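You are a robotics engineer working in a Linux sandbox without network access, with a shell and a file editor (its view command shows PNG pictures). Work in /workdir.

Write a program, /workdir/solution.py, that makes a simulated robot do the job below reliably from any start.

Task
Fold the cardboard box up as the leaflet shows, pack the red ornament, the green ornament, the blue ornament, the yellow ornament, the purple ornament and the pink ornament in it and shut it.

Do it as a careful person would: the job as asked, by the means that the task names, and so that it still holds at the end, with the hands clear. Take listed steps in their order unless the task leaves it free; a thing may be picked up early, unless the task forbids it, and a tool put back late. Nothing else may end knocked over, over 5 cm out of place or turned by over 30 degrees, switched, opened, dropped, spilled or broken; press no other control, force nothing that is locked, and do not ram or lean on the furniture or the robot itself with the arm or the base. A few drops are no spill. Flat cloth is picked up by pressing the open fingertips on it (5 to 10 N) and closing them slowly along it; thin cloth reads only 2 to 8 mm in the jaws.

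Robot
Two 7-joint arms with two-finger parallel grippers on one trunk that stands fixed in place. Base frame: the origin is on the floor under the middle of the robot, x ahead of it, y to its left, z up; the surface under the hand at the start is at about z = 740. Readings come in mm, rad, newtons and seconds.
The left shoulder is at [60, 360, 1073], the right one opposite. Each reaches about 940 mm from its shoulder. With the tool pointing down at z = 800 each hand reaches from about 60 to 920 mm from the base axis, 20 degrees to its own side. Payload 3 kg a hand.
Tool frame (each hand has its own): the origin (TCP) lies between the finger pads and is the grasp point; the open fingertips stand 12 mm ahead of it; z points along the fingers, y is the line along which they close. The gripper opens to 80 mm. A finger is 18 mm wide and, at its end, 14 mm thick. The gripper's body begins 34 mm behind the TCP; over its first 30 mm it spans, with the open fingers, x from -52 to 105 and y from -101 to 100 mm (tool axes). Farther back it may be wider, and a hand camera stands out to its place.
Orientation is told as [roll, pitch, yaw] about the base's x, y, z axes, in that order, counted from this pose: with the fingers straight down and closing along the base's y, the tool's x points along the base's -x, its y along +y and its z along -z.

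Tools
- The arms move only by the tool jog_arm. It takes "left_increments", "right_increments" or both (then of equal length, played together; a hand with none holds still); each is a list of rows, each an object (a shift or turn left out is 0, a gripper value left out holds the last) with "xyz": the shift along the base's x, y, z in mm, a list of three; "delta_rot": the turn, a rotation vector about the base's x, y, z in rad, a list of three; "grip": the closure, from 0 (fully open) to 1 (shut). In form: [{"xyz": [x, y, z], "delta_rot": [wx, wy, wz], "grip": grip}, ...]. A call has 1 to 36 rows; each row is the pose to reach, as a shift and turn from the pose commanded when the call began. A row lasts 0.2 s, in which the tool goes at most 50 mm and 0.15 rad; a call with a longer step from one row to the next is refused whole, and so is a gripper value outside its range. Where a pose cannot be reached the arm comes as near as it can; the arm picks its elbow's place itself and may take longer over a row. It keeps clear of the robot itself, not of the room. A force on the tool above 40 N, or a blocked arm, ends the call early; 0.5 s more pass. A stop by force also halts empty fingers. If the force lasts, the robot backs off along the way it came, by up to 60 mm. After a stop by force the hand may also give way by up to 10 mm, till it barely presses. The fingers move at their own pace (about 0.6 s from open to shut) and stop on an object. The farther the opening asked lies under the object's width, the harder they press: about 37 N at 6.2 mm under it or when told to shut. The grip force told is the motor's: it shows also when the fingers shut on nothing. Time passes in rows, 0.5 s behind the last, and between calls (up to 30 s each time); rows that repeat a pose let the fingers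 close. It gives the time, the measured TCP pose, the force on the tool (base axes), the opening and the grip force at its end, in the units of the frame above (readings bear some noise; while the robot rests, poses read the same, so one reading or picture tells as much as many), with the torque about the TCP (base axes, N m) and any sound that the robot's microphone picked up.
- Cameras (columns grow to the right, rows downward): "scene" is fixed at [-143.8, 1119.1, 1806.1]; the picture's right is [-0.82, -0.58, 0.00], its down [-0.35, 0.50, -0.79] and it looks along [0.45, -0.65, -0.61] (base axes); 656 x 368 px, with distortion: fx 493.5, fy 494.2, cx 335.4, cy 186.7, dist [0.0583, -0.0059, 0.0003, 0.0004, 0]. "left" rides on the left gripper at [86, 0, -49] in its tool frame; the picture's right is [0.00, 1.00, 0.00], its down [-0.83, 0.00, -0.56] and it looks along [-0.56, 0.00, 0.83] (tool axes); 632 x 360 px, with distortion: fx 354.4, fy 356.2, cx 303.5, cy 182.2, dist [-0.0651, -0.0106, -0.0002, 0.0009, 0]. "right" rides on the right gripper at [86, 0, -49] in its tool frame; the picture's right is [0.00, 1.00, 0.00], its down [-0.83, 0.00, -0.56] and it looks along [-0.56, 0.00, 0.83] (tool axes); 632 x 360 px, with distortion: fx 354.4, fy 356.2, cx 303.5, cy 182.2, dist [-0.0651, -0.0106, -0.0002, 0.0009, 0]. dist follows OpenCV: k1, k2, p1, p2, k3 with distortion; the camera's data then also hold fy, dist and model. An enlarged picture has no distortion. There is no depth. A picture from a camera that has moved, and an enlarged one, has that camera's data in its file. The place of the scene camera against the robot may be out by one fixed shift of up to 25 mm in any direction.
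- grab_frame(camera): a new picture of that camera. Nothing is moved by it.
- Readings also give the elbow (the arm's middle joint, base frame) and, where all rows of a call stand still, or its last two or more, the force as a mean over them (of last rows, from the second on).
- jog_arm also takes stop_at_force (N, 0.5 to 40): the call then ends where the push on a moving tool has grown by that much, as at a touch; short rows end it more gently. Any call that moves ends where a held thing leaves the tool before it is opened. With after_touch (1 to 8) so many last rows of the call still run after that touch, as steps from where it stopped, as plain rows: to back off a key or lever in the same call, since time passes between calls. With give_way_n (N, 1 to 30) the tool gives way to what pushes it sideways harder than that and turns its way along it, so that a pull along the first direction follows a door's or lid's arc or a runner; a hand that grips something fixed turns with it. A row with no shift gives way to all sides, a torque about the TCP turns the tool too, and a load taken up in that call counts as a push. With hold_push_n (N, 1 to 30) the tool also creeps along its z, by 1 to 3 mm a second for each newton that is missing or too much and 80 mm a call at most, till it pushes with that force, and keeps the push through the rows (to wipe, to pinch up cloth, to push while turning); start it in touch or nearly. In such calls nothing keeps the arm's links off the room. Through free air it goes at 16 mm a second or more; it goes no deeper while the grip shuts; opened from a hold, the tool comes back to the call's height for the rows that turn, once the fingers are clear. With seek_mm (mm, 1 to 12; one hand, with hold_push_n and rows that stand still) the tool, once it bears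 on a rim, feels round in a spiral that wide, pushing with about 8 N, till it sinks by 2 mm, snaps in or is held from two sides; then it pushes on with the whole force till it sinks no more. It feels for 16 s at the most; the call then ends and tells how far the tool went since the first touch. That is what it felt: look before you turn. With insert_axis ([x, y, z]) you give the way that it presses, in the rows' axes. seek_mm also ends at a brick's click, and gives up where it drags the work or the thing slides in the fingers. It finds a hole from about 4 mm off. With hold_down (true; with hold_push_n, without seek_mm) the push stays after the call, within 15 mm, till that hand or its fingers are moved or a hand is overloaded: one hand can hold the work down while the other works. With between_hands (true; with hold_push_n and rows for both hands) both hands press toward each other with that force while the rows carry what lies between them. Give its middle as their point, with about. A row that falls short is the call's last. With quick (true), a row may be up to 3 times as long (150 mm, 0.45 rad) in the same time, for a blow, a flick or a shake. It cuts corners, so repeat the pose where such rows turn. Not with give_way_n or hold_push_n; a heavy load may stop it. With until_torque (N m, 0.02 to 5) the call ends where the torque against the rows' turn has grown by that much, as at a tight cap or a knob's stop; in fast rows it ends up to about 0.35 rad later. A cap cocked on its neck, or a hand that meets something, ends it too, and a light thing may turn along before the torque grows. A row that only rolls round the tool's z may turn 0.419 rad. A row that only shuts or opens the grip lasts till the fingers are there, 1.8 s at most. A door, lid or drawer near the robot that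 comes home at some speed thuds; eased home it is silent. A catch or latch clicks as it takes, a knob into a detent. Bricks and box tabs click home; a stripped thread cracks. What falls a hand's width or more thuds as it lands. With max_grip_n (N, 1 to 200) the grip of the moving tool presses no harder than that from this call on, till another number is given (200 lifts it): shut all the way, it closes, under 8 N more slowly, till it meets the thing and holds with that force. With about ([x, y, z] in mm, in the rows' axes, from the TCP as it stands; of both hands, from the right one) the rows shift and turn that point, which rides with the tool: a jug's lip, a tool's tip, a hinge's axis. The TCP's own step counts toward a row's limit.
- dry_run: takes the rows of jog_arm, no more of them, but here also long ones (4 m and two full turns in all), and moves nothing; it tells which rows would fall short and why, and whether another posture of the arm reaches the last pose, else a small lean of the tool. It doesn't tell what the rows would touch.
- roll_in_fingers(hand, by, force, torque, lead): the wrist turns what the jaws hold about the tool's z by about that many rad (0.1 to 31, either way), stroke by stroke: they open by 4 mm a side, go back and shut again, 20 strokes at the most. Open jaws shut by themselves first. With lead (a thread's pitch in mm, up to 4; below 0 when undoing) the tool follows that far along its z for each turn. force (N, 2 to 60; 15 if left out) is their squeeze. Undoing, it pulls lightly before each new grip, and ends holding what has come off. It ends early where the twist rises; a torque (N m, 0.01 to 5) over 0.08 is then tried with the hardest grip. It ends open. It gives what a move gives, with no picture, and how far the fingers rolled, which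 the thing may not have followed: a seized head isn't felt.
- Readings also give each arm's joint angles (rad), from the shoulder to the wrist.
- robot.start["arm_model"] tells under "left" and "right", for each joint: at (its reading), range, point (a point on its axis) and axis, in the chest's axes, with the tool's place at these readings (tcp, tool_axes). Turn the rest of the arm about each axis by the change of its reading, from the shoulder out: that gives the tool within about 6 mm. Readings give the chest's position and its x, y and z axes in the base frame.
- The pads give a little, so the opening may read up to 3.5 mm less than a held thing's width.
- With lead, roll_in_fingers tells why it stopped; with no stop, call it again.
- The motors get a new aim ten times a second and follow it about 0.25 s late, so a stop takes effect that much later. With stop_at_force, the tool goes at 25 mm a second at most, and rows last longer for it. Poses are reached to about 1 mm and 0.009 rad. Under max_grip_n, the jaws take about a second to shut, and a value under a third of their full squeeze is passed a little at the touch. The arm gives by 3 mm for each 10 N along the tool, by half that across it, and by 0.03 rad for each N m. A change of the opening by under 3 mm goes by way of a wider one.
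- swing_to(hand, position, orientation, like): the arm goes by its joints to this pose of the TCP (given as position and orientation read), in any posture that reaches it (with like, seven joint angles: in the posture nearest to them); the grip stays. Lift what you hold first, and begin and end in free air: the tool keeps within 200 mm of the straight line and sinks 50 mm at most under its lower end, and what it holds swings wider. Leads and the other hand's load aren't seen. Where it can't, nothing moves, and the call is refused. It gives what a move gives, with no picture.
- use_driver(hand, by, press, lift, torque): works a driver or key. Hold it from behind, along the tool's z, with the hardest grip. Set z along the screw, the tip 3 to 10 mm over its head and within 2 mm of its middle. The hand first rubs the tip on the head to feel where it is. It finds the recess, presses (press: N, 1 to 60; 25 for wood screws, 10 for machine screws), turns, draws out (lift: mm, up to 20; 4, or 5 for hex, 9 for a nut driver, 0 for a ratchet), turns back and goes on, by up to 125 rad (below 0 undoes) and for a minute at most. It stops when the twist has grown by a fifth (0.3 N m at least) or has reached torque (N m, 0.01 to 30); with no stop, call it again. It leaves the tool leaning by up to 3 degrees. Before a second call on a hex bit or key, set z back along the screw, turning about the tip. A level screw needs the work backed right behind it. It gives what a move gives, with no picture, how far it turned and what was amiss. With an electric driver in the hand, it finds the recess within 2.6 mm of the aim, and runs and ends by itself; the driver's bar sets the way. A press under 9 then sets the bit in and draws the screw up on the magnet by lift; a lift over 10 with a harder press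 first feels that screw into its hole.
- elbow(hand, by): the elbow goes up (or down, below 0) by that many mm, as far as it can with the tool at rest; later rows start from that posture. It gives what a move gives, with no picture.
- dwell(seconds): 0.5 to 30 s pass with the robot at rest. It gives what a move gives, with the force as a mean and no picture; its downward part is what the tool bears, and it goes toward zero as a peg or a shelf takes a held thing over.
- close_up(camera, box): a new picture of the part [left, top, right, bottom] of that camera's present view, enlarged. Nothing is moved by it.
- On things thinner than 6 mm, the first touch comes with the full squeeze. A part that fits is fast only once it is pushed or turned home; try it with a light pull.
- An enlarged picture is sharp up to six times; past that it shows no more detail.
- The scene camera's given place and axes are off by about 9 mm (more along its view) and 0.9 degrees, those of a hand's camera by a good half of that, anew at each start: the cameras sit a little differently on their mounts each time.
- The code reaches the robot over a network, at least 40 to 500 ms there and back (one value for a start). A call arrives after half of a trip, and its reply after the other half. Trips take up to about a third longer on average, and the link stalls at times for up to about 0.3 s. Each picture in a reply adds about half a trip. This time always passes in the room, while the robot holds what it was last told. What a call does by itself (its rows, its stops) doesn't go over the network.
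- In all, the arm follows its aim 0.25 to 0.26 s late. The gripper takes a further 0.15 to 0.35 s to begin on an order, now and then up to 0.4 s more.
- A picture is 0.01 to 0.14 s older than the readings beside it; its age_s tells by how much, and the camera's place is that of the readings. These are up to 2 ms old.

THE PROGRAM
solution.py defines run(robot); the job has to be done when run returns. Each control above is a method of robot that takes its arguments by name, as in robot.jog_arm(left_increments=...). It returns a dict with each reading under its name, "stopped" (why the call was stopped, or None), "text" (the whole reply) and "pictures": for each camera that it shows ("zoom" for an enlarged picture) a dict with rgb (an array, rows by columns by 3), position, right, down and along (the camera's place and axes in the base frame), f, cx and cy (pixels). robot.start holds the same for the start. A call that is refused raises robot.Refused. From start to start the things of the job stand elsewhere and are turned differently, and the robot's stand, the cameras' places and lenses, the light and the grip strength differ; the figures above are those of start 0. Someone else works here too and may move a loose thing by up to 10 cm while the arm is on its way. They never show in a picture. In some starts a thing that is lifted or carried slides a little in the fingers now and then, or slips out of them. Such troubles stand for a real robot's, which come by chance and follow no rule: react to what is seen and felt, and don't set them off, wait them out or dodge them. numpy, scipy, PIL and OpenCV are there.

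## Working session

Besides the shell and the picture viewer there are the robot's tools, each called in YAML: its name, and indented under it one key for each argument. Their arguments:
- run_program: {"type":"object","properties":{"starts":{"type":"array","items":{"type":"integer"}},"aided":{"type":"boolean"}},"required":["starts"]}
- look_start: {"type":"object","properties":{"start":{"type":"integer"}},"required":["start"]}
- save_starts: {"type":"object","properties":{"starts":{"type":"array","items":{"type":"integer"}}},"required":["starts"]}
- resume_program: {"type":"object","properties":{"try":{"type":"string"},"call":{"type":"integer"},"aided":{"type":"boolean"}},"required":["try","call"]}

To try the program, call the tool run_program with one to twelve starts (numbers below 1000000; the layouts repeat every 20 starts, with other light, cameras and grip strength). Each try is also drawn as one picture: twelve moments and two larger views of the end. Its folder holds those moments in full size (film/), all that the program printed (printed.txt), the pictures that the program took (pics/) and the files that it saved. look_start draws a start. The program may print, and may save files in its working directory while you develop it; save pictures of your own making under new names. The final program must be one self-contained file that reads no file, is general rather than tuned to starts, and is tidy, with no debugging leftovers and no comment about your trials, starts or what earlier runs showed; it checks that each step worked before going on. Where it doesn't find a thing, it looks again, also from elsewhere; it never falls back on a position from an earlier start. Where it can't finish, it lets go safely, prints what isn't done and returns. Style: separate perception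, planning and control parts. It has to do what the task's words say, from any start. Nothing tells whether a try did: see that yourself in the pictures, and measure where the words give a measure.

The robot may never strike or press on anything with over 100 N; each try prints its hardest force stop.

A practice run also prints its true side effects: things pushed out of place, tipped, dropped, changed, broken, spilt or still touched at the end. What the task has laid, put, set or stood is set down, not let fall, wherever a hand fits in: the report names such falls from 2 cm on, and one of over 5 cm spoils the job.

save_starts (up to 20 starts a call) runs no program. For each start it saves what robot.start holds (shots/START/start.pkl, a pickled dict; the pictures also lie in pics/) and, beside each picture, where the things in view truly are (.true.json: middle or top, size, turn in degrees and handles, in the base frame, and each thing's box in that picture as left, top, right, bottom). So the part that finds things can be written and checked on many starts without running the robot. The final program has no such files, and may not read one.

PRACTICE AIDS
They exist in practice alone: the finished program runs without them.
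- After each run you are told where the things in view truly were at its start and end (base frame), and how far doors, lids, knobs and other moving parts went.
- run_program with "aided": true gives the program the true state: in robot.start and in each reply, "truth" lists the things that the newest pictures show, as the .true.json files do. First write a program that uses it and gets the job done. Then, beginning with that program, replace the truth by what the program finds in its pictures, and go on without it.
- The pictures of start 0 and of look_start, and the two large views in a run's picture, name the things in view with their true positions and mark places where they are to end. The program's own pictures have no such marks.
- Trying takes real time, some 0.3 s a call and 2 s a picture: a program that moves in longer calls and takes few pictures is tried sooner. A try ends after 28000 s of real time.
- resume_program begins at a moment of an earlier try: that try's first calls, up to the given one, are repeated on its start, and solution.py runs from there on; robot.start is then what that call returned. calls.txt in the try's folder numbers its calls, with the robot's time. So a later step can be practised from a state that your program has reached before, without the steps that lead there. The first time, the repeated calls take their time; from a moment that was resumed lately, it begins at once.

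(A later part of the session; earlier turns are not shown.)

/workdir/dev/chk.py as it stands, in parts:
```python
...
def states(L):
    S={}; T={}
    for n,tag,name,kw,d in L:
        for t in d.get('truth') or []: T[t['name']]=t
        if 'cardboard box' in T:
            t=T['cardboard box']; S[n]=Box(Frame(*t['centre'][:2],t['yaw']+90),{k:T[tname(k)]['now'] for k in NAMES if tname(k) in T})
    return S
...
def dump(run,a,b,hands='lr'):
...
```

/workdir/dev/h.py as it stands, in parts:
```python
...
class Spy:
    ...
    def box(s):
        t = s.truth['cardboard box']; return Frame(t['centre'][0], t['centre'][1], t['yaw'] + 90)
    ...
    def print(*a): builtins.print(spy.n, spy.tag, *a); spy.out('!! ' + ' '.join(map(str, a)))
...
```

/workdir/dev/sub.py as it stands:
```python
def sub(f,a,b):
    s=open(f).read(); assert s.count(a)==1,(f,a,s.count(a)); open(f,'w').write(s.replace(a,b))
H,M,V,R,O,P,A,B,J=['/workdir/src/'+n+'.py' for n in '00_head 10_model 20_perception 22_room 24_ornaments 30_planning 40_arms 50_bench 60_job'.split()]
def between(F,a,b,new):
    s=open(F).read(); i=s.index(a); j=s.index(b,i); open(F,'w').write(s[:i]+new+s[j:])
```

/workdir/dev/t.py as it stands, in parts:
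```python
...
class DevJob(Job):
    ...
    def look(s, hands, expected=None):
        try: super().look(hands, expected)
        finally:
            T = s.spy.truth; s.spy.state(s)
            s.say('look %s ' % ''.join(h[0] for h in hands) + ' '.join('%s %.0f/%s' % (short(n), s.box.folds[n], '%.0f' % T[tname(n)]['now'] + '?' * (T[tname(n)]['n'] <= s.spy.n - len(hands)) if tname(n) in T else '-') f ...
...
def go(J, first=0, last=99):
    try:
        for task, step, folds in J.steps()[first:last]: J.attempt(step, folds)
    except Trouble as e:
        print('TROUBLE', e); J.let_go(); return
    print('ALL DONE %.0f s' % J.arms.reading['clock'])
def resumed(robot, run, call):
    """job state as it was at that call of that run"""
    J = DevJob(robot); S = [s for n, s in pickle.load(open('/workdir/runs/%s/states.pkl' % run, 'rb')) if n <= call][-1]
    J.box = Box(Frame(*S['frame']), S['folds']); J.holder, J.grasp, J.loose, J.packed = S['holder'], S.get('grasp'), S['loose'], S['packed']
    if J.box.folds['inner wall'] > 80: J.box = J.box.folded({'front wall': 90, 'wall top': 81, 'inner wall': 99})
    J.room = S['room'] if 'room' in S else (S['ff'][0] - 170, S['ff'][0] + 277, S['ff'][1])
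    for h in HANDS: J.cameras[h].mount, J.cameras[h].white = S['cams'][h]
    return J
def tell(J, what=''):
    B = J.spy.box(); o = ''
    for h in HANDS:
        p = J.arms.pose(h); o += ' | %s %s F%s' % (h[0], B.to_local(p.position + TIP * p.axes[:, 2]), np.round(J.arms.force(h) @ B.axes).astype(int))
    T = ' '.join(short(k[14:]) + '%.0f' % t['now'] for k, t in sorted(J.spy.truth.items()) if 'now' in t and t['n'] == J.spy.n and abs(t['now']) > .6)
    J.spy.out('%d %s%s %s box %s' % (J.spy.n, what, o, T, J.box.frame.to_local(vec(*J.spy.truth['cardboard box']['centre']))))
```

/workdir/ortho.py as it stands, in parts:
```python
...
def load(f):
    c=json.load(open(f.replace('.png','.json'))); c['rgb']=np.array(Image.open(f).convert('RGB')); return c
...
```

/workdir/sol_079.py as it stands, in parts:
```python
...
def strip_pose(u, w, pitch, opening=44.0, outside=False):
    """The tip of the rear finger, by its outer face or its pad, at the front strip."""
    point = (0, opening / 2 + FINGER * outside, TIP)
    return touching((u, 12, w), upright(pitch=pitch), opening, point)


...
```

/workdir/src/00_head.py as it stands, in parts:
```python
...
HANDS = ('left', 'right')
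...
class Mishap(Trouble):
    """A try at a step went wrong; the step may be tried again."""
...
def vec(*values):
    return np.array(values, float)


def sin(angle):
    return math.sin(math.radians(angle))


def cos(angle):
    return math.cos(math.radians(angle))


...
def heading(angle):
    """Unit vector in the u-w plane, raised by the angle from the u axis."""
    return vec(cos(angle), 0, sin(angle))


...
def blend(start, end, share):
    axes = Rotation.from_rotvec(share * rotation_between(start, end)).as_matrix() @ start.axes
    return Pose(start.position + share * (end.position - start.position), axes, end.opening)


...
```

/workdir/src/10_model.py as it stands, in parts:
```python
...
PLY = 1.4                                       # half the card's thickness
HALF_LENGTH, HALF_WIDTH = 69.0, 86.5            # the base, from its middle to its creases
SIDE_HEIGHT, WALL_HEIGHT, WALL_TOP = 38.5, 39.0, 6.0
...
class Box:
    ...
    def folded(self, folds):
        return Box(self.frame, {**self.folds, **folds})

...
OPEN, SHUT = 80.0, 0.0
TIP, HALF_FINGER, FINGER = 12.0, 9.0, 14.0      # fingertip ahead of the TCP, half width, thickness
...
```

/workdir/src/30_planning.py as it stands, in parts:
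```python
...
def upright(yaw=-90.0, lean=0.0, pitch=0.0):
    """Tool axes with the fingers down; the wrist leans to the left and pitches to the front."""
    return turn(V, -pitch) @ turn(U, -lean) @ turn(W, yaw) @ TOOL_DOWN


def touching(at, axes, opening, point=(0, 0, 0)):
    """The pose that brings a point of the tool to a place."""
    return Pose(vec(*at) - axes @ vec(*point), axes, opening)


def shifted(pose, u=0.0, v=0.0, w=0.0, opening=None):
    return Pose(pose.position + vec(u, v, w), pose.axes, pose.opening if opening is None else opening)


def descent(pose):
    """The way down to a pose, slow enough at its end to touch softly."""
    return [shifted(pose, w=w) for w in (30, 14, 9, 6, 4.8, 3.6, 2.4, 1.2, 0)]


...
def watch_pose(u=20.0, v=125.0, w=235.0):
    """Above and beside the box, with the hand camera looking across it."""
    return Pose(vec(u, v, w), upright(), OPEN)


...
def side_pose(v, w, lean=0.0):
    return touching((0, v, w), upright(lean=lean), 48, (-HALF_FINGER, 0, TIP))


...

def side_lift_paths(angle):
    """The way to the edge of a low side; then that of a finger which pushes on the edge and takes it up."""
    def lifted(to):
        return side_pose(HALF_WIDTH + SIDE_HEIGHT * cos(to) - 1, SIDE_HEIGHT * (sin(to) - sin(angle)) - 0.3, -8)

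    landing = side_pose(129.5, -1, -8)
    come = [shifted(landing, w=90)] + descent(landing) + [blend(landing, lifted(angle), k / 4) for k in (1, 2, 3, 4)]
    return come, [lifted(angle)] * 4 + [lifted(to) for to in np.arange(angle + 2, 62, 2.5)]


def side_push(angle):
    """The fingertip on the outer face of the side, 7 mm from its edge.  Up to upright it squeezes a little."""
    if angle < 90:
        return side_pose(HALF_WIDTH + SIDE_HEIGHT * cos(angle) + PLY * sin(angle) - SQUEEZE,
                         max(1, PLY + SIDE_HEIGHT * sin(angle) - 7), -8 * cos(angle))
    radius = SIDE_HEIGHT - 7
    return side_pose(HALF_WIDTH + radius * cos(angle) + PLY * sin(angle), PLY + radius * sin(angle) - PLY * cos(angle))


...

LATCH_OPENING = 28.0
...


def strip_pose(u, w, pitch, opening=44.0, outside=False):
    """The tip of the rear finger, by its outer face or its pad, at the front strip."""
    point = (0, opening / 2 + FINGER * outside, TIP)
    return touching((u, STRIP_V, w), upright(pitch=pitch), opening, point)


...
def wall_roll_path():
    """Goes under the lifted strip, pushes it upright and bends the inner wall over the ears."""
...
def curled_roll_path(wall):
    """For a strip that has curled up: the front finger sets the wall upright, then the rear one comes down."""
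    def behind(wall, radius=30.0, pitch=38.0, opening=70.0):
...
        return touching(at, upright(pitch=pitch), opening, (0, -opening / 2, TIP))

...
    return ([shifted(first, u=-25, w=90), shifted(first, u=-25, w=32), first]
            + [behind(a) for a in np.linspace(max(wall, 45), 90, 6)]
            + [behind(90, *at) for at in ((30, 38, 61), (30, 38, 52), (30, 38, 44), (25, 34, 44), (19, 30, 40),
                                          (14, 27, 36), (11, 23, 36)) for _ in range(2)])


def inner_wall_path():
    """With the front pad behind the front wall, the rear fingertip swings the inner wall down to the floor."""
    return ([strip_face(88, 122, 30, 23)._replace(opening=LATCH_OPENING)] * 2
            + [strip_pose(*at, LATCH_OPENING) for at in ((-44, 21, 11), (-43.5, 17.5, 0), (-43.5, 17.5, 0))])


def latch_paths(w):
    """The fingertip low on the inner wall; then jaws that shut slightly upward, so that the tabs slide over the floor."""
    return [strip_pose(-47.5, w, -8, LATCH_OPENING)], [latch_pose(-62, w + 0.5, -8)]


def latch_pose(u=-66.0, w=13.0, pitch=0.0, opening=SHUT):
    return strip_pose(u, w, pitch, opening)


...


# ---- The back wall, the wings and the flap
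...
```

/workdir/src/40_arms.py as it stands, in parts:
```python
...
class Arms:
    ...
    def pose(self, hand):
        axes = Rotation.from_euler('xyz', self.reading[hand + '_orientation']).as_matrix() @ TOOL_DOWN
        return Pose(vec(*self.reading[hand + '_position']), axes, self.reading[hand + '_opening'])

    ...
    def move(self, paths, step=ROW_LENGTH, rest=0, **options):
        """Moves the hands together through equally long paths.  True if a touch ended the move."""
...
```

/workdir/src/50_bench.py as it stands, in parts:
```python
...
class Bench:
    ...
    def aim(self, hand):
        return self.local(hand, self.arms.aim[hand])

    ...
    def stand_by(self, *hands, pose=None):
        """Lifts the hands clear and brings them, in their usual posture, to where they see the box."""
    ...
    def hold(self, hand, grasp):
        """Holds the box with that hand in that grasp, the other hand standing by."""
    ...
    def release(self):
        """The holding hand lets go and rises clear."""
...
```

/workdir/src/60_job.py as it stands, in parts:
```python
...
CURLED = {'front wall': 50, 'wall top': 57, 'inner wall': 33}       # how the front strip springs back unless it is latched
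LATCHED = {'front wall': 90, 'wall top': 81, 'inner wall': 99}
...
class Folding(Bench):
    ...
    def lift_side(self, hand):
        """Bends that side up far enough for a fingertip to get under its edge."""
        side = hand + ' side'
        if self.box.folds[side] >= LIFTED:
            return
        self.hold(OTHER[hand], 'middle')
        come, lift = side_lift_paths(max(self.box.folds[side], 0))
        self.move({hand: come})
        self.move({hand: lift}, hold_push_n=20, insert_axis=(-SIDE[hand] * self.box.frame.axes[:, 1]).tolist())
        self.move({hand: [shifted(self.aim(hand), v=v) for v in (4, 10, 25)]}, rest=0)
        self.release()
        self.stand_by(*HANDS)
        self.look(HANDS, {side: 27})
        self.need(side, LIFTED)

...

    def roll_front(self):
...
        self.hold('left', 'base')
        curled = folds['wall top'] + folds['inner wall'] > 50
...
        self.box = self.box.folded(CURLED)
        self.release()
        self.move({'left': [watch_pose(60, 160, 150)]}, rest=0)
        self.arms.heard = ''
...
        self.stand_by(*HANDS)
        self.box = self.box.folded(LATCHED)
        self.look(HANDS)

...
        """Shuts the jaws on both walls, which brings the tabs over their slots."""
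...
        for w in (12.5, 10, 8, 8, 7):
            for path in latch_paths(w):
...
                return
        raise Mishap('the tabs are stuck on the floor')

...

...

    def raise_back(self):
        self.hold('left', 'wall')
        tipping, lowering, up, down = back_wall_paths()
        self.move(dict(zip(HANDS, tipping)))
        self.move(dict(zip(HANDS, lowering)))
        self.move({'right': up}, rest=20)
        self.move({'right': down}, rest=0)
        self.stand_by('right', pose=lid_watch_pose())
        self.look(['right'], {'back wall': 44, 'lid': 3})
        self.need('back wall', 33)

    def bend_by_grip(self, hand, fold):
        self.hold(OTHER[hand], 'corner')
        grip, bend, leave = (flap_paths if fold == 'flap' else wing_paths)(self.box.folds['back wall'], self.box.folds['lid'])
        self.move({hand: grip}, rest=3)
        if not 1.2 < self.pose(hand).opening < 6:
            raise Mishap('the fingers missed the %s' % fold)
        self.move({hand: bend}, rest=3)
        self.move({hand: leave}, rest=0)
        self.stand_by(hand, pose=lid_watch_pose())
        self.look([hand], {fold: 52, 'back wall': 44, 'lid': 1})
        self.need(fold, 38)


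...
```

```bash
cd /workdir
cat > /tmp/e.py <<'E'
exec(open('/workdir/dev/sub.py').read())
sub(P,"LATCH_OPENING = 28.0\n","LATCH_OPENING = 28.0\nSTRIP_V = 45.0                                  # off the middle, to leave the other hand room on the wall\n")
sub(P,"touching((u, 12, w), upright(pitch=pitch), opening, point)","touching((u, STRIP_V, w), upright(pitch=pitch), opening, point)")
sub(P,"at = vec(-HALF_LENGTH, 12, PLY) + radius * heading(180 - wall) + PLY * heading(270 - wall)",
      "at = vec(8 - radius / 6 - HALF_LENGTH, STRIP_V, PLY) + radius * heading(180 - wall) + PLY * heading(270 - wall)")
sub(P,"first = shifted(behind(max(wall, 45)), u=-10)","first = shifted(behind(max(wall, 45)), u=-13)")
sub(P,'''    return strip_pose(u, w, pitch, opening)

''','''    return strip_pose(u, w, pitch, opening)


def wall_top_press(w):
    """A fingertip on the far end of the wall's top."""
    return touching((-64, 72, w), upright(lean=8, pitch=-10), SHUT, (HALF_FINGER, FINGER / 2, TIP))

''')
between(J,"    def roll_front(self):","    def raise_back(self):",'''    def roll_front(self):
        folds = self.box.folds
        self.hold('left', 'base')
        curled = folds['wall top'] + folds['inner wall'] > 50
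        self.move({'right': curled_roll_path(folds['front wall']) if curled else wall_roll_path()})
        self.box = self.box.folded(CURLED)
        self.release()
        self.move({'left': [watch_pose(60, 160, 150)]}, rest=0)
        self.arms.heard = ''
        self.clamp_inner_wall()
        self.press_tabs_home()
        self.stand_by(*HANDS)
        self.box = self.box.folded(LATCHED)
        self.look(HANDS)

    def clamp_inner_wall(self):
        """Shuts the jaws on both walls, which brings the tabs over their slots."""
        self.move({'right': inner_wall_path()}, rest=0)
        for w in (12.5, 10, 8, 8, 7):
            for path in latch_paths(w):
                self.move({'right': path}, step=4, rest=2)
            if self.pose('right').opening < 13:
                self.move({'right': [latch_pose(w=w, pitch=-3), latch_pose(w=w)]}, rest=2)
                return
        raise Mishap('the tabs are stuck on the floor')

    def press_tabs_home(self):
        """The jaws slide down and take the inner wall along; if that is not enough, the other hand presses on its top."""
        def latched():
            return self.arms.heard.count('click') >= 2

        self.move({'right': [self.aim('right')]}, rest=3, max_grip_n=6)
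        self.move({'right': [latch_pose(w=5)]}, step=2)
        for grip, push in ((6, 15), (14, 25), (4, 28)):
            if not latched():
                self.move({'right': [self.aim('right')]}, rest=3, max_grip_n=grip)
                self.move({'left': [wall_top_press(w) for w in (70, 54, 50)]})
                self.move({'left': [wall_top_press(30)]}, step=1.5, stop_at_force=push)
                self.move({'left': [wall_top_press(60)]}, rest=0)
        self.move({'right': [latch_pose(-46, 6, 0, 40)]}, max_grip_n=200)
        if not latched():
            raise Mishap('the tabs did not click home')

''')
E
python3 /tmp/e.py; cat > dev/d5.py <<'E'
def main(robot):
    go(DevJob(robot), 0, 9)
E
./mk2 dev/t.py dev/d5.py; python3 - <<'E'
import glob,re,pickle
for f in sorted(glob.glob('/workdir/runs/0[67]*/states.pkl')):
    try:
        S=pickle.load(open(f,'rb')); r=S[0][1].get('room')
        if r: print(f.split('/')[-2], [round(x) for x in r], round(min(max(495,r[0]+170),r[1]-277)), end=' ; ')
    except Exception as e: pass
E
```

```text
070_start0 [313, 783, 147] 495 ; 070_start2 [213, 677, 147] 400 ; 070_start3 [314, 790, 150] 495 ; 070_start4 [213, 689, 161] 412 ; 070_start7 [263, 735, 158] 458 ; 070_start9 [261, 735, 154] 458 ; 072_start3 [314, 790, 150] 495 ; 074_start3 [314, 790, 150] 495 ; 075_start3 [314, 790, 150] 495 ; 076_start20 [312, 782, 147] 495 ; 076_start21 [264, 736, 108] 459 ; 076_start22 [212, 678, 147] 401 ; 076_start24 [212, 688, 159] 411 ; 076_start25 [413, 747, 150] 470 ; 076_start26 [253, 741, 152] 464 ; 076_start27 [263, 735, 159] 458 ; 076_start28 [262, 734, 107] 457 ; 077_start20 [312, 784, 147] 495 ; 077_start22 [212, 678, 147] 401 ; 077_start25 [413, 893, 154] 583 ; 077_start26 [251, 741, 152] 464 ; 077_start28 [260, 734, 107] 457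 ; 078_start22 [212, 678, 147] 401 ; 
```

run_program:
  starts: [42,45,63,69]
  aided: true

```text
start 42: the program ran to its end; ended at 318 s after 169 calls; force stops 2, the hardest at 40 N; side effects: none; picture: runs/083_start42/film.png
truly, at the start (base frame, mm): cardboard box middle [386.0, 134.0, 741.0], turned -72.0 degrees; red ornament middle [334.0, -52.0, 754.0], turned -90.0 degrees; cardboard box inside top [388.0, 135.0, 743.0], turned -72.0 degrees; green ornament middle [334.0, -128.0, 754.0], turned -73.0 degrees; blue ornament middle [410.0, -52.0, 754.0], turned -56.0 degrees; yellow ornament middle [410.0, -128.0, 754.0], turned -39.0 degrees; purple ornament middle [486.0, -52.0, 754.0], turned -22.0 degrees; pink ornament middle [486.0, -128.0, 754.0], turned -5.0 degrees; cardboard box lid middle [550.0, 187.0, 741.0], turned to 0.0 degrees (shut 90.0, open 0.0); cardboard box right lid wing middle [582.0, 96.0, 741.0], turned to 0.0 degrees (shut 90.0, open 0.0); cardboard box back wall middle [470.0, 162.0, 741.0], turned to -0.0 degrees (shut 90.0, open 0.0); folded red t-shirt middle [613.0, -272.0, 770.0], turned -89.0 degrees; blue t-shirt middle [377.0, -310.0, 766.0]; cardboard box right back ear middle [502.0, 61.0, 741.0], turned to 0.0 degrees (shut 90.0, open 0.0); box leaflet middle [776.0, 75.0, 873.0], turned -94.0 degrees; cardboard box lid flap middle [625.0, 211.0, 741.0], turned to 0.0 degrees (shut 90.0, open 0.0)
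truly, at the end (base frame, mm): cardboard box middle [405.0, 149.0, 742.0], turned -91.0 degrees; red ornament middle [334.0, -52.0, 754.0], turned -90.0 degrees; cardboard box inside top [406.0, 149.0, 743.0], turned -91.0 degrees; green ornament middle [334.0, -128.0, 754.0], turned -73.0 degrees; blue ornament middle [410.0, -52.0, 754.0], turned -56.0 degrees; yellow ornament middle [410.0, -128.0, 754.0], turned -39.0 degrees; purple ornament middle [486.0, -52.0, 754.0], turned -22.0 degrees; pink ornament middle [486.0, -128.0, 754.0], turned -5.0 degrees; cardboard box right side middle [403.0, 63.0, 761.0], turned to 91.3 degrees (shut 90.0, open 0.0); cardboard box left side middle [406.0, 235.0, 761.0], turned to 90.8 degrees (shut 90.0, open 0.0); cardboard box left back ear middle [490.0, 246.0, 761.0], turned to -35.0 degrees (shut 90.0, open 0.0); cardboard box right back ear middle [488.0, 50.0, 761.0], turned to -29.4 degrees (shut 90.0, open 0.0); cardboard box wall top middle [339.0, 150.0, 781.0], turned to 82.1 degrees (shut 90.0, open 0.0); drying board middle [410.0, -90.0, 743.0], turned -90.0 degrees; cardboard box inner wall middle [342.0, 150.0, 762.0], turned to 96.7 degrees (shut 90.0, open 0.0); cardboard box front wall middle [335.0, 150.0, 761.0], turned to 89.3 degrees (shut 90.0, open 0.0)
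truly, parts that move: cardboard box lid turns from 90 (shut) to 0 (open) degrees: 0 at the start, 0 to 0 on the way, -0 at the end; cardboard box right lid wing turns from 90 (shut) to 0 (open) degrees: 0 at the start, 0 to 0.2 on the way, 0.2 at the end; cardboard box back wall turns from 90 (shut) to 0 (open) degrees: -0 at the start, -0 to 0.2 on the way, 0 at the end; cardboard box right back ear turns from 90 (shut) to 0 (open) degrees: 0 at the start, -62.7 to 0.2 on the way, -29.4 at the end; cardboard box lid flap turns from 90 (shut) to 0 (open) degrees: 0 at the start, 0 to 0.3 on the way, 0.3 at the end; cardboard box front wall turns from 90 (shut) to 0 (open) degrees: -0 at the start, -0 to 91.1 on the way, 89.3 at the end; cardboard box wall top turns from 90 (shut) to 0 (open) degrees: -0 at the start, -1 to 98.8 on the way, 82.1 at the end; cardboard box inner wall turns from 90 (shut) to 0 (open) degrees: 0 at the start, -0.7 to 110.4 on the way, 96.7 at the end
26 lift_side left Try 1: the arm was stopped: stopped in row 14 (left hand): the force on the tool passed its limit at 40 N (the readings are from after the stop); the commanded pose is now the measured one.
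45 lift_side left Try 2: the arm was stopped: stopped in row 3 (right hand): the force on the tool passed its limit at 40 N (the readings are from after the stop); the commanded pose is now the measured one.
169 roll_front ALL DONE 317 s

start 45: the program ran to its end; ended at 305 s after 162 calls; force stops 0; side effects: none; picture: runs/083_start45/film.png
truly, at the start (base frame, mm): cardboard box middle [609.0, 150.0, 741.0], turned -77.0 degrees; red ornament middle [462.0, -34.0, 754.0], turned -96.0 degrees; cardboard box inside top [611.0, 150.0, 743.0], turned -77.0 degrees; green ornament middle [454.0, -109.0, 754.0], turned -79.0 degrees; blue ornament middle [538.0, -41.0, 754.0], turned -62.0 degrees; yellow ornament middle [530.0, -117.0, 754.0], turned -45.0 degrees; purple ornament middle [613.0, -49.0, 754.0], turned -28.0 degrees; pink ornament middle [606.0, -125.0, 754.0], turned -11.0 degrees; cardboard box left side middle [585.0, 253.0, 741.0], turned to 0.0 degrees (shut 90.0, open 0.0); cardboard box left front ear middle [497.0, 232.0, 741.0], turned to 0.0 degrees (shut 90.0, open 0.0); cardboard box front wall middle [523.0, 130.0, 741.0], turned to -0.0 degrees (shut 90.0, open 0.0); cardboard box wall top middle [500.0, 124.0, 741.0], turned to -0.0 degrees (shut 90.0, open 0.0); cardboard box left back ear middle [671.0, 273.0, 741.0], turned to 0.0 degrees (shut 90.0, open 0.0); cardboard box inner wall middle [479.0, 119.0, 741.0], turned to 0.0 degrees (shut 90.0, open 0.0); cardboard box back wall middle [696.0, 170.0, 741.0], turned to -0.0 degrees (shut 90.0, open 0.0); blue t-shirt middle [577.0, -310.0, 766.0]
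truly, at the end (base frame, mm): cardboard box middle [595.0, 153.0, 742.0], turned -89.0 degrees; red ornament middle [462.0, -34.0, 754.0], turned -96.0 degrees; cardboard box inside top [597.0, 153.0, 743.0], turned -89.0 degrees; green ornament middle [454.0, -109.0, 754.0], turned -79.0 degrees; blue ornament middle [538.0, -41.0, 754.0], turned -62.0 degrees; yellow ornament middle [530.0, -117.0, 754.0], turned -45.0 degrees; purple ornament middle [613.0, -49.0, 754.0], turned -28.0 degrees; pink ornament middle [606.0, -125.0, 754.0], turned -11.0 degrees; cardboard box left side middle [594.0, 239.0, 761.0], turned to 91.4 degrees (shut 90.0, open 0.0); cardboard box right side middle [596.0, 67.0, 761.0], turned to 90.3 degrees (shut 90.0, open 0.0); cardboard box left back ear middle [679.0, 252.0, 761.0], turned to -31.0 degrees (shut 90.0, open 0.0); cardboard box right back ear middle [683.0, 60.0, 761.0], turned to -20.9 degrees (shut 90.0, open 0.0); cardboard box wall top middle [529.0, 152.0, 781.0], turned to 80.1 degrees (shut 90.0, open 0.0); cardboard box inner wall middle [533.0, 152.0, 763.0], turned to 98.7 degrees (shut 90.0, open 0.0); green t-shirt middle [601.0, 434.0, 766.0]; cardboard box front wall middle [526.0, 152.0, 761.0], turned to 89.3 degrees (shut 90.0, open 0.0)
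truly, parts that move: cardboard box left side turns from 90 (shut) to 0 (open) degrees: 0 at the start, 0 to 159.1 on the way, 91.4 at the end; cardboard box left front ear turns from 90 (shut) to 0 (open) degrees: 0 at the start, -65.1 to 155.1 on the way, 89.5 at the end; cardboard box front wall turns from 90 (shut) to 0 (open) degrees: -0 at the start, -0 to 90.9 on the way, 89.3 at the end; cardboard box wall top turns from 90 (shut) to 0 (open) degrees: -0 at the start, -0.3 to 98.8 on the way, 80.1 at the end; cardboard box left back ear turns from 90 (shut) to 0 (open) degrees: 0 at the start, -65.5 to 0.2 on the way, -31 at the end; cardboard box inner wall turns from 90 (shut) to 0 (open) degrees: 0 at the start, 0 to 114.1 on the way, 98.7 at the end; cardboard box back wall turns from 90 (shut) to 0 (open) degrees: -0 at the start, -0 to 0.2 on the way, 0 at the end; cardboard box right front ear turns from 90 (shut) to 0 (open) degrees: 0 at the start, -47 to 158 on the way, 89.5 at the end
19 square_up Try 1: the blank did not come along.
162 roll_front ALL DONE 304 s

start 63: the program ran to its end; ended at 259 s after 146 calls; force stops 0; side effects: none; picture: runs/083_start63/film.png
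truly, at the start (base frame, mm): cardboard box middle [524.0, 150.0, 741.0], turned -96.0 degrees; red ornament middle [423.0, -48.0, 754.0], turned -90.0 degrees; cardboard box inside top [525.0, 150.0, 743.0], turned -96.0 degrees; green ornament middle [423.0, -124.0, 754.0], turned -73.0 degrees; blue ornament middle [499.0, -48.0, 754.0], turned -56.0 degrees; yellow ornament middle [499.0, -124.0, 754.0], turned -39.0 degrees; purple ornament middle [575.0, -48.0, 754.0], turned -22.0 degrees; pink ornament middle [575.0, -124.0, 754.0], turned -5.0 degrees; folded red t-shirt middle [713.0, -272.0, 770.0], turned -89.0 degrees; folded red t-shirt middle [707.0, -268.0, 750.0], turned -91.0 degrees; blue t-shirt middle [477.0, -310.0, 766.0]; grey tray middle [468.0, -310.0, 760.0], turned 90.0 degrees; cardboard box left back ear middle [623.0, 245.0, 741.0], turned to 0.0 degrees (shut 90.0, open 0.0); cardboard box left lid wing middle [708.0, 226.0, 742.0], turned to 0.0 degrees (shut 90.0, open 0.0); drying board middle [499.0, -86.0, 743.0], turned -90.0 degrees; cardboard box left side middle [536.0, 256.0, 741.0], turned to 0.0 degrees (shut 90.0, open 0.0)
truly, at the end (base frame, mm): cardboard box middle [510.0, 153.0, 742.0], turned -89.0 degrees; red ornament middle [423.0, -48.0, 754.0], turned -90.0 degrees; cardboard box inside top [511.0, 153.0, 743.0], turned -89.0 degrees; green ornament middle [423.0, -124.0, 754.0], turned -73.0 degrees; blue ornament middle [499.0, -48.0, 754.0], turned -56.0 degrees; yellow ornament middle [499.0, -124.0, 754.0], turned -39.0 degrees; purple ornament middle [575.0, -48.0, 754.0], turned -22.0 degrees; pink ornament middle [575.0, -124.0, 754.0], turned -5.0 degrees; cardboard box right side middle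 [511.0, 66.0, 761.0], turned to 90.4 degrees (shut 90.0, open 0.0); cardboard box left side middle [509.0, 239.0, 761.0], turned to 90.6 degrees (shut 90.0, open 0.0); cardboard box right back ear middle [596.0, 57.0, 761.0], turned to -26.8 degrees (shut 90.0, open 0.0); cardboard box left back ear middle [594.0, 250.0, 761.0], turned to -28.4 degrees (shut 90.0, open 0.0); cardboard box wall top middle [444.0, 152.0, 781.0], turned to 81.2 degrees (shut 90.0, open 0.0); cardboard box inner wall middle [447.0, 152.0, 762.0], turned to 97.7 degrees (shut 90.0, open 0.0); drying board middle [499.0, -86.0, 743.0], turned -90.0 degrees; cardboard box front wall middle [440.0, 152.0, 761.0], turned to 89.3 degrees (shut 90.0, open 0.0)
truly, parts that move: cardboard box left back ear turns from 90 (shut) to 0 (open) degrees: 0 at the start, -61.4 to 0.1 on the way, -28.4 at the end; cardboard box left lid wing turns from 90 (shut) to 0 (open) degrees: 0 at the start, 0 to 0.2 on the way, 0.2 at the end; cardboard box left side turns from 90 (shut) to 0 (open) degrees: 0 at the start, 0 to 157.8 on the way, 90.6 at the end; cardboard box right lid wing turns from 90 (shut) to 0 (open) degrees: 0 at the start, 0 to 0.2 on the way, 0.2 at the end; cardboard box right back ear turns from 90 (shut) to 0 (open) degrees: 0 at the start, -58 to 0.2 on the way, -26.8 at the end; cardboard box inner wall turns from 90 (shut) to 0 (open) degrees: -0 at the start, -0.8 to 110.9 on the way, 97.7 at the end; cardboard box left front ear turns from 90 (shut) to 0 (open) degrees: -0 at the start, -61 to 155.6 on the way, 89.5 at the end; cardboard box right side turns from 90 (shut) to 0 (open) degrees: 0 at the start, 0 to 156.8 on the way, 90.4 at the end
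146 roll_front ALL DONE 258 s

start 69: the program ran to its end; ended at 253 s after 148 calls; force stops 0; side effects: none; picture: runs/083_start69/film.png
truly, at the start (base frame, mm): cardboard box middle [432.0, 150.0, 741.0], turned -78.0 degrees; red ornament middle [419.0, -43.0, 754.0], turned -91.0 degrees; cardboard box inside top [433.0, 150.0, 743.0], turned -78.0 degrees; green ornament middle [418.0, -119.0, 754.0], turned -74.0 degrees; blue ornament middle [495.0, -44.0, 754.0], turned -57.0 degrees; yellow ornament middle [494.0, -120.0, 754.0], turned -40.0 degrees; purple ornament middle [571.0, -45.0, 754.0], turned -23.0 degrees; pink ornament middle [570.0, -121.0, 754.0], turned -6.0 degrees; cardboard box back wall middle [519.0, 168.0, 741.0], turned to -0.0 degrees (shut 90.0, open 0.0); cardboard box left back ear middle [496.0, 271.0, 741.0], turned to 0.0 degrees (shut 90.0, open 0.0); folded red t-shirt middle [663.0, -272.0, 770.0], turned -89.0 degrees; cardboard box left side middle [410.0, 254.0, 741.0], turned to 0.0 degrees (shut 90.0, open 0.0); cardboard box lid middle [600.0, 185.0, 741.0], turned to 0.0 degrees (shut 90.0, open 0.0); blue t-shirt middle [427.0, -310.0, 766.0]; cardboard box left lid wing middle [583.0, 280.0, 741.0], turned to 0.0 degrees (shut 90.0, open 0.0); folded red t-shirt middle [657.0, -268.0, 750.0], turned -91.0 degrees
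truly, at the end (base frame, mm): cardboard box middle [459.0, 156.0, 741.0], turned -91.0 degrees; red ornament middle [419.0, -43.0, 754.0], turned -91.0 degrees; cardboard box inside top [460.0, 156.0, 743.0], turned -91.0 degrees; green ornament middle [418.0, -119.0, 754.0], turned -74.0 degrees; blue ornament middle [495.0, -44.0, 754.0], turned -57.0 degrees; yellow ornament middle [494.0, -120.0, 754.0], turned -40.0 degrees; purple ornament middle [571.0, -45.0, 754.0], turned -23.0 degrees; pink ornament middle [570.0, -121.0, 754.0], turned -6.0 degrees; cardboard box left side middle [459.0, 242.0, 761.0], turned to 91.6 degrees (shut 90.0, open 0.0); cardboard box right side middle [458.0, 70.0, 761.0], turned to 90.7 degrees (shut 90.0, open 0.0); cardboard box left back ear middle [544.0, 254.0, 761.0], turned to -33.4 degrees (shut 90.0, open 0.0); cardboard box right back ear middle [543.0, 59.0, 761.0], turned to -27.3 degrees (shut 90.0, open 0.0); cardboard box wall top middle [393.0, 157.0, 781.0], turned to 80.5 degrees (shut 90.0, open 0.0); drying board middle [495.0, -82.0, 743.0], turned -91.0 degrees; cardboard box inner wall middle [396.0, 157.0, 762.0], turned to 98.3 degrees (shut 90.0, open 0.0); green t-shirt middle [451.0, 434.0, 766.0]
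truly, parts that move: cardboard box back wall turns from 90 (shut) to 0 (open) degrees: -0 at the start, -0 to 0.2 on the way, 0 at the end; cardboard box left back ear turns from 90 (shut) to 0 (open) degrees: 0 at the start, -71 to 0.2 on the way, -33.4 at the end; cardboard box left side turns from 90 (shut) to 0 (open) degrees: 0 at the start, 0 to 160.4 on the way, 91.6 at the end; cardboard box lid turns from 90 (shut) to 0 (open) degrees: 0 at the start, 0 to 0 on the way, -0 at the end; cardboard box left lid wing turns from 90 (shut) to 0 (open) degrees: 0 at the start, 0 to 0.2 on the way, 0.2 at the end; cardboard box inner wall turns from 90 (shut) to 0 (open) degrees: 0 at the start, -0.6 to 101.3 on the way, 98.3 at the end; cardboard box wall top turns from 90 (shut) to 0 (open) degrees: -0 at the start, -0.9 to 98.9 on the way, 80.5 at the end; cardboard box front wall turns from 90 (shut) to 0 (open) degrees: -0 at the start, -0 to 90.8 on the way, 89.3 at the end
148 roll_front ALL DONE 253 s
```

```bash
cd /workdir; cat > /tmp/a.py <<'E'
exec(open('/workdir/dev/chk.py').read())
import sys
for r in sys.argv[1:]:
    L=load(r); ns=[n for n,tag,name,kw,d in L if tag.startswith('roll_front')]
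    T=open('runs/%s/dev.txt'%r).read().split('\n')
    print(r, [l[:60] for l in T if 'heard' in l or ' ls ' in l or ' rs ' in l and 'lr' in l or '#' in l])
    if ns: dump(r,ns[0]+1,min(ns[0]+28,ns[-1]-5),'r')
E
timeout 250 python3 /tmp/a.py 083_start42 083_start45 083_start63 083_start69 | cut -c1-530 | sed -E 's/ (lbe|rbe|ls|rs|lfe|rfe)-?[0-9]+//g; s/ jog / /; s/ +/ /g'
```

```text
083_start42 [' # 26 stopped in row 14 (left hand): the force on the tool ', ' 36 57s look lr ls 0/0 rs 0/0 found 0.99 err [-0.6 0.3] -', ' # 45 stopped in row 3 (right hand): the force on the tool ', ' 55 90s look lr ls 29/29 rs 0/0 found 0.98 err [0.1 0.4] 0', ' 70 118s look lr rs 27/26 found 0.91 err [-0.1 -0.1] 0.5', ' 88 149s look lr ls 94/93 rs 27/26 lfe -35/-35 lbe -36/-35 ', '106 184s look lr rs 90/92 ls 94/93 rfe -27/-29 rbe -29/-30 ', '122 226s look r lfe 92/92? ls 93/91? found 0.98 err [-0.7 ', ' # 157
154 r6 | r [-56.7 -42.7 20.5] o44.4 F[ 1 -1 5] wt99 fw91 iw15 
155 l2 | r [-56. -42.5 20.3] o44.3 F[ 1 -2 4] wt99 fw91 iw15 
156 l3 | r [-56.2 -42.4 20.2] o44.3 F[ 3 -2 3] wt99 fw91 iw15 
157 r7 | r [-58.1 -42.6 18. ] o29.0 F[1 0 0] fw87 iw40 wt96 stopped in row 4 (right hand): the held thing left
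158 r5 | r [-57.3 -42.5 18.3] o28.3 F[0 0 1] iw44 wt98 fw88 
159 r3 | r [-59.8 -43.3 15.4] o28.2 F[0 1 2] iw52 fw88 wt98 
160 r3 | r [-66.6 -42.7 15.3] o10.1 F[-2 -1 8] iw109 fw91 wt71 
161 r4 | r [-65.8 -42.8 15.2] o9.2 F[2 0 8] iw110 fw90 wt70 
162 r4 | r [-66. -42.8 14.8] o9.3 F[ 2 -1 7] iw106 fw90 wt74 
163 r5 | r [-66.2 -42.4 8.7] o9.4 F[2 1 9] fw90 iw98 wt82 
164 r2 | r [-67.6 -44.1 6.2] o40.4 F[-1 0 1] fw89 iw97 wt82 
083_start45 [' 49 81s look lr ls 29/29 found 0.94 err [-0. -0.2] 0.2', ' 64 109s look lr rs 27/28 found 0.83 err [-0.2 -0.9] 0.3', ' 82 140s look lr ls 93/92 rs 27/28 lfe -31/-31 lbe -32/-31 ', '100 175s look lr rs 88/90 ls 93/92 rfe -19/-21 rbe -20/-21 ', '114 209s look l lfe 90/90? ls 93/92 found 1.00 err [-0.1 -0', ' # 156 heard: click, click']
146 r6 | r [-56.9 -43.5 21.3] o44.2 F[2 0 4] wt98 fw90 iw14 
147 l2 | r [-56. -43.3 21.1] o44.2 F[1 0 4] wt98 fw90 iw14 
148 l3 | r [-55.1 -42.8 21.2] o44.1 F[1 0 4] wt98 fw91 iw13 
149 r7 | r [-56. -43.5 18.1] o28.9 F[0 0 5] iw39 wt99 fw91 
150 r3 | r [-58.5 -42.3 16. ] o29.1 F[-1 0 6] iw48 fw91 wt99 
151 r3 | r [-64.3 -42.7 15.1] o16.5 F[-3 -3 8] iw96 fw91 wt72 
152 r3 | r [-67.5 -43.7 12.7] o28.1 F[1 0 1] iw108 fw90 wt70 
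153 r3 | r [-66.4 -43.7 12.8] o10.3 F[-1 -1 3] iw111 fw91 wt69 
154 r4 | r [-66. -43.5 10.9] o9.0 F[ 0 -1 3] iw114 fw90 wt66 
155 r4 | r [-66. -43.4 10.7] o9.1 F[ 0 -1 2] iw112 fw90 wt68 
156 r4 | r [-66.4 -42.9 8.5] o9.4 F[-2 -2 8] fw90 iw100 wt80 
157 r2 | r [-67.2 -43.4 5.8] o40.5 F[0 0 0] fw89 iw99 wt80 
083_start63 [' 33 56s look lr ls 27/27 found 0.96 err [-1. 0.7] 0.2', ' 48 82s look lr rs 28/28 found 0.84 err [-0.7 -0.1] 0.3', ' 66 111s look lr rs 90/91 ls 28/27 rfe -26/-27 rbe -27/-27 ', ' 84 143s look lr ls 92/91 rs 90/91 lfe -28/-28 lbe -29/-28 ', ' 98 175s look l lfe 90/91? ls 92/92 found 1.00 err [-0.7 0', ' # 140 heard: click, click']
130 r6 | r [-58.9 -43.9 21.7] o44.9 F[4 0 6] wt98 fw89 iw15 
131 l2 | r [-58.6 -44.6 21.5] o44.6 F[ 2 -1 5] wt98 fw89 iw16 
132 l3 | r [-57.7 -44.6 21.2] o44.8 F[1 0 2] wt98 fw89 iw16 
133 r7 | r [-56.7 -44.4 18.3] o29.2 F[1 0 3] iw40 wt98 fw90 
134 r3 | r [-59.2 -44.3 16. ] o28.8 F[0 0 4] iw49 fw90 wt98 
135 r3 | r [-65.3 -43.8 15.3] o15.1 F[0 1 3] iw101 fw91 wt70 
136 r3 | r [-65.5 -43.6 11.8] o28.1 F[ 0 -1 1] iw108 fw90 wt70 
137 r3 | r [-67.1 -43.5 11.6] o10.4 F[0 0 2] iw110 fw91 wt70 
138 r4 | r [-66.5 -44.2 10.2] o9.0 F[0 0 1] fw90 iw111 wt69 
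139 r4 | r [-66.5 -44.2 10.2] o9.0 F[0 0 0] fw90 iw111 wt69 
140 r4 | r [-66.7 -43.5 6.6] o9.3 F[ 0 -1 5] fw90 iw99 wt81 
141 r2 | r [-67.5 -43.8 5.6] o40.6 F[ 0 0 -1] fw89 iw98 wt81 
083_start69 [' 34 56s look lr ls 29/29 found 0.92 err [-0.7 -0.5] -0.6', ' 49 81s look lr rs 27/27 found 0.82 err [-0.6 -0.4] -0.6', ' 67 109s look lr ls 93/93 rs 27/27 lfe -33/-33 lbe -33/-34 ', ' 85 140s look lr rs 90/91 ls 93/93 rfe -26/-27 rbe -27/-27 ', ' 99 171s look l lfe 90/91? ls 93/92 found 1.00 err [-0.8 -0', ' # 134 stopped in row 5 (right hand): the held thing left t', ' # 139 heard: click, click']
131 r6 | r [-57.8 -44.2 21.1] o44.3 F[ 1 -1 5] wt99 fw90 iw15 
132 l2 | r [-57. -45. 21.] o44.6 F[1 0 5] wt99 fw91 iw15 
133 l3 | r [-57.2 -44.7 20.7] o44.2 F[2 1 4] wt99 fw91 iw15 
134 r7 | r [-55.4 -45. 21.6] o29.2 F[1 0 1] wt98 iw31 fw90 stopped in row 5 (right hand): the held thing left
135 r4 | r [-56.3 -45.4 18. ] o28.8 F[-1 -1 6] iw40 wt99 fw90 
136 r3 | r [-58.8 -45.2 15.5] o28.7 F[2 1 4] iw49 fw91 wt99 
137 r3 | r [-63.1 -45.2 15.5] o17.1 F[-2 -1 8] iw91 fw91 wt75 
138 r3 | r [-65.8 -46.8 9.9] o28.0 F[0 0 1] iw99 fw89 wt79 
139 r3 | r [-66.6 -46.2 11.3] o9.9 F[ 1 -1 4] fw91 iw100 wt80 
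140 r4 | r [-65.4 -47.1 9.4] o8.9 F[ 0 -1 1] fw90 iw101 wt79 
141 r4 | r [-65.4 -47.1 9.4] o9.8 F[-1 0 -1] fw90 iw101 wt79 
142 r4 | r [-65.2 -46.3 6.4] o9.7 F[-1 -1 5] fw90 iw100 wt81 
143 r2 | r [-66. -47.3 5.1] o40.3 F[ 1 -1 0] fw89 iw98 wt80 
```

```bash
cd /workdir; cat > /tmp/b.py <<'E'
exec(open('/workdir/dev/chk.py').read())
dump('083_start42',19,28); dump('083_start42',37,48); dump('083_start42',58,66); dump('083_start45',36,46)
print([l for l in open('runs/083_start42/dev.txt')][:14])
print([l for l in open('runs/083_start45/dev.txt')][:12])
E
timeout 250 python3 /tmp/b.py | cut -c1-900 | sed -E 's/ +/ /g'
```

```text
20 jog r6 | l [ 18.4 126.2 223.5] o80.0 F[ 0 0 -1] | r [-1.4 24.8 66.5] o80.0 F[0 0 0] lfe1 
23 jog r4 | l [ 18.4 125.9 223.5] o80.0 F[1 0 0] | r [-0.3 25.2 12.8] o80.0 F[0 0 0] lfe1 
24 jog r8 | l [ 18.4 125.9 223.5] o80.0 F[0 0 0] | r [ 0.1 23.9 5.6] o80.0 F[0 0 0] lfe1 stopped in row 7 (right hand): the force on the to
25 jog r5 | l [ 18.4 124.8 223.6] o80.0 F[-1 0 0] | r [ 0.5 23.4 5.1] o80.0 F[-3 -5 25] lfe1 
26 jog l18 | l [ 0. 137.5 1.6] o48.2 F[0 0 0] | r [ 0.7 23.3 5.6] o79.9 F[ 0 -1 1] lfe1 stopped in row 14 (left hand): the force on the to
27 jog l2 | l [ 0. 137.4 1.6] o56.0 F[ 0 0 -1] | r [ 0.4 23.3 5.5] o80.0 F[-1 0 1] lfe1 
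28 jog l1 | l [ -0.6 131.7 41.9] o56.0 F[ 0 1 -1] | r [-0.2 23.2 5.6] o80.0 F[0 1 2] lfe1 
37 jog r6 | l [ 19.6 124.2 223.2] o80.2 F[-1 -1 0] | r [-0. 21.7 66.9] o80.0 F[ 0 -1 1] lfe1 
40 jog r4 | l [ 19.6 124.2 223.1] o80.2 F[1 0 0] | r [-0.2 22.7 13.1] o80.0 F[ 0 -1 0] lfe1 
41 jog r8 | l [ 19.7 124.3 223.1] o80.2 F[ 1 -1 -1] | r [-0.1 22.2 5.5] o80.0 F[1 0 1] lfe1 stopped in row 6 (right hand): the force on the to
42 jog r5 | l [ 19.3 124. 223.3] o80.2 F[ 0 1 -1] | r [ 0.3 23. 5.2] o80.0 F[-4 -7 24] lfe1 
43 jog l18 | l [ 0.5 133.9 1.5] o48.1 F[-1 8 4] | r [ 0.4 22.1 5.2] o80.0 F[-3 -6 24] lfe1 
44 jog l29 | l [ -2. 114.7 36.3] o48.1 F[ 0 19 10] | r [-0.5 22.5 5.1] o80.0 F[ -3 -14 24] ls62 lfe1 
45 jog l3 | l [ -2. 118.5 34.4] o48.1 F[0 1 0] | r [ 0.3 22.8 5.4] o79.9 F[-1 0 1] ls29 lfe1 stopped in row 3 (right hand): the force on the to
46 jog l2 | l [ -2.3 117. 34.7] o56.0 F[0 0 0] | r [-0.1 22.1 5.6] o79.9 F[ 1 -1 3] ls29 lfe1 
47 jog l1 | l [ -1.8 112. 73.3] o56.0 F[0 0 0] | r [ 0.4 22.2 5.6] o79.9 F[ 0 -1 3] ls29 lfe1 
48 jog l5 | l [ 18. 125.2 223.2] o80.1 F[0 0 0] | r [-0.6 22.3 5.6] o80.0 F[1 0 3] ls29 lfe1 
59 jog l4 | l [ -0.2 -22.5 11.6] o80.1 F[1 0 1] | r [ 20.7 -124.7 223.1] o80.0 F[-1 0 -1] ls29 
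60 jog l8 | l [ 0.7 -24.1 5.4] o80.1 F[ 1 -1 0] | r [ 20.7 -124.6 223.1] o80.0 F[1 1 0] ls29 stopped in row 6 (left hand): the force on the too
61 jog l5 | l [ 0.7 -24. 5. ] o80.1 F[ 0 2 22] | r [ 20.4 -124.7 223.2] o80.0 F[0 0 0] ls29 
62 jog r18 | l [ 0.7 -24. 5. ] o80.1 F[ 0 1 22] | r [ 0.6 -134.1 1.6] o48.0 F[ 0 -4 1] ls29 
63 jog r29 | l [ -0.3 -23.8 5. ] o80.1 F[ 1 12 23] | r [ -1.6 -116.6 35.2] o48.0 F[ -1 -19 8] rs57 ls29 
64 jog r3 | l [ -0.3 -23.9 4.8] o80.1 F[ 1 10 25] | r [ -1.6 -133.8 34.3] o48.0 F[0 0 1] rs26 ls29 
65 jog l2 | l [ 0.4 -23.4 72.7] o80.1 F[ 0 0 -1] | r [ 1.4 -133.7 34.4] o48.0 F[ 0 1 -1] rs26 ls29 
66 jog l7r7 | l [ 16.8 123.2 213.4] o80.1 F[1 0 0] | r [ 20.7 -120.2 223.2] o80.0 F[1 0 1] ls29 rs26 lfe1 
38 jog r4 | l [ 18.5 123.6 223. ] o80.0 F[ 0 0 -1] | r [ 0.6 21.8 11.8] o80.1 F[0 0 0] 
39 jog r8 | l [ 18.4 123.5 223.1] o80.0 F[ 0 0 -1] | r [ 0.1 22.2 5.5] o80.1 F[0 0 0] stopped in row 7 (right hand): the force on the to
40 jog r5 | l [ 16.9 123.3 223.5] o80.0 F[0 0 0] | r [-0.1 22.5 5.1] o80.1 F[-6 -7 24] 
41 jog l18 | l [ -2. 134.4 1.7] o48.2 F[-3 7 4] | r [ 0.1 22.7 5.1] o80.1 F[-6 -6 24] 
42 jog l29 | l [ -1.5 114.4 36.6] o48.2 F[ 0 20 8] | r [ 0.5 22.3 5.2] o80.1 F[ -6 -14 25] ls62 
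43 jog l3 | l [ -3.6 130.8 34.6] o48.2 F[0 0 1] | r [-0.1 23.1 5.3] o80.1 F[-4 -9 25] ls29 
44 jog r2 | l [ -2.4 131. 34.3] o48.2 F[0 1 0] | r [-1.8 23.5 64.8] o80.1 F[0 1 1] ls29 
45 jog l7r7 | l [ 18.6 117.4 222.9] o80.3 F[0 0 0] | r [ 16.8 -122.6 210. ] o80.1 F[0 0 0] ls29 
46 swi | l [ 18. 125.6 223. ] o80.3 F[0 0 0] | r [ 17.1 -122.9 210. ] o80.1 F[0 0 0] ls29 
['== survey\n', '== square_up\n', ' 11 12s check found 0.97 err [-0.4 0.7] -0.2\n', ' 19 34s look lr found 1.00 err [-0.4 0.5] -0.4\n', '== lift_side left\n', ' 22 36s check found 1.00 err [-0.3 0.6] -0.4\n', ' # 26 stopped in row 14 (left hand): the force on the tool passed its limit at 40 N (the readings are from after the stop); the commanded pose is now the measured one\n', '!! Try 1: the arm was stopped: stopped in row 14 (left hand): the force on the tool passed its limit at 40 N (the readings are from after the stop); the commanded pose is now the measured one.\n', ' 36 57s look lr ls 0/0 rs 0/0 found 0.99 err [-0.6 0.3] -0.4\n', ' 39 61s check found 0.98 err [-0.4 0.5] -0.4\n', ' # 45 stopped in row 3 (right hand): the force on the tool passed its limit at 40 N (the readings are from after the stop); the commanded pose is now the measured one\n', '!! Try 2: the 
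['== survey\n', '== square_up\n', ' 11 14s check found 0.99 err [-0.4 -0.4] 0.3\n', ' 19 37s look lr found 1.00 err [ 0.1 -0.5] 0.5\n', '!! Try 1: the blank did not come along.\n', ' 24 41s look lr found 1.00 err [ 0.1 -0.7] 0.6\n', ' 27 44s check found 0.97 err [-0.2 -0.5] 0.5\n', ' 34 54s look lr found 1.00 err [ 0.1 -0.9] 0.2\n', '== lift_side left\n', ' 37 57s check found 0.95 err [ 0. -0.8] 0.2\n', ' 49 81s look lr ls 29/29 found 0.94 err [-0. -0.2] 0.2\n', '== lift_side right\n']
```

```bash
cd /workdir; cat > /tmp/e.py <<'E'
exec(open('/workdir/dev/sub.py').read())
between(P,'def side_lift_paths(angle):','def side_push(angle):','''def side_lift_paths(angle):
    """The way to the edge of a low side; up with the edge, on which the finger pushes; half way back and off it."""
    def lifted(to):
        return side_pose(HALF_WIDTH + SIDE_HEIGHT * cos(to) - 1, SIDE_HEIGHT * (sin(to) - sin(angle)) - 0.3, -8)

    landing = side_pose(129.5, -0.5, -8)
    come = [shifted(landing, w=90)] + descent(landing) + [blend(landing, lifted(angle), k / 4) for k in (1, 2, 3, 4)]
    leave = [lifted(to) for to in np.linspace(55, 35, 5)] + [shifted(lifted(32), v=v) for v in (2, 5, 9, 14, 25)]
    return come, [lifted(angle)] * 4 + [lifted(to) for to in np.arange(angle + 2, 62, 2.5)], leave


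''')
sub(J,"come, lift = side_lift_paths","come, lift, leave = side_lift_paths")
sub(J,"self.move({hand: [shifted(self.aim(hand), v=v) for v in (4, 10, 25)]}, rest=0)","self.move({hand: leave}, rest=0)")
E
python3 /tmp/e.py; cat > dev/d5.py <<'E'
def main(robot):
    J = resumed(robot, '083_start45', 154); J.holder = J.grasp = None
    J.box = J.box.folded(CURLED); J.spy.tag = 'x'
    J.arms.aim['right'] = J.arms.aim['right']._replace(opening=SHUT)
    mv = J.move
    def move(paths, **k):
        if k.get('step') == 2: return
        r = mv(paths, **k); tell(J); return r
    J.move = move
    J.press_tabs_home(); J.stand_by(*HANDS)
E
./mk2 dev/t.py dev/d5.py
```

```text
(no output)
```

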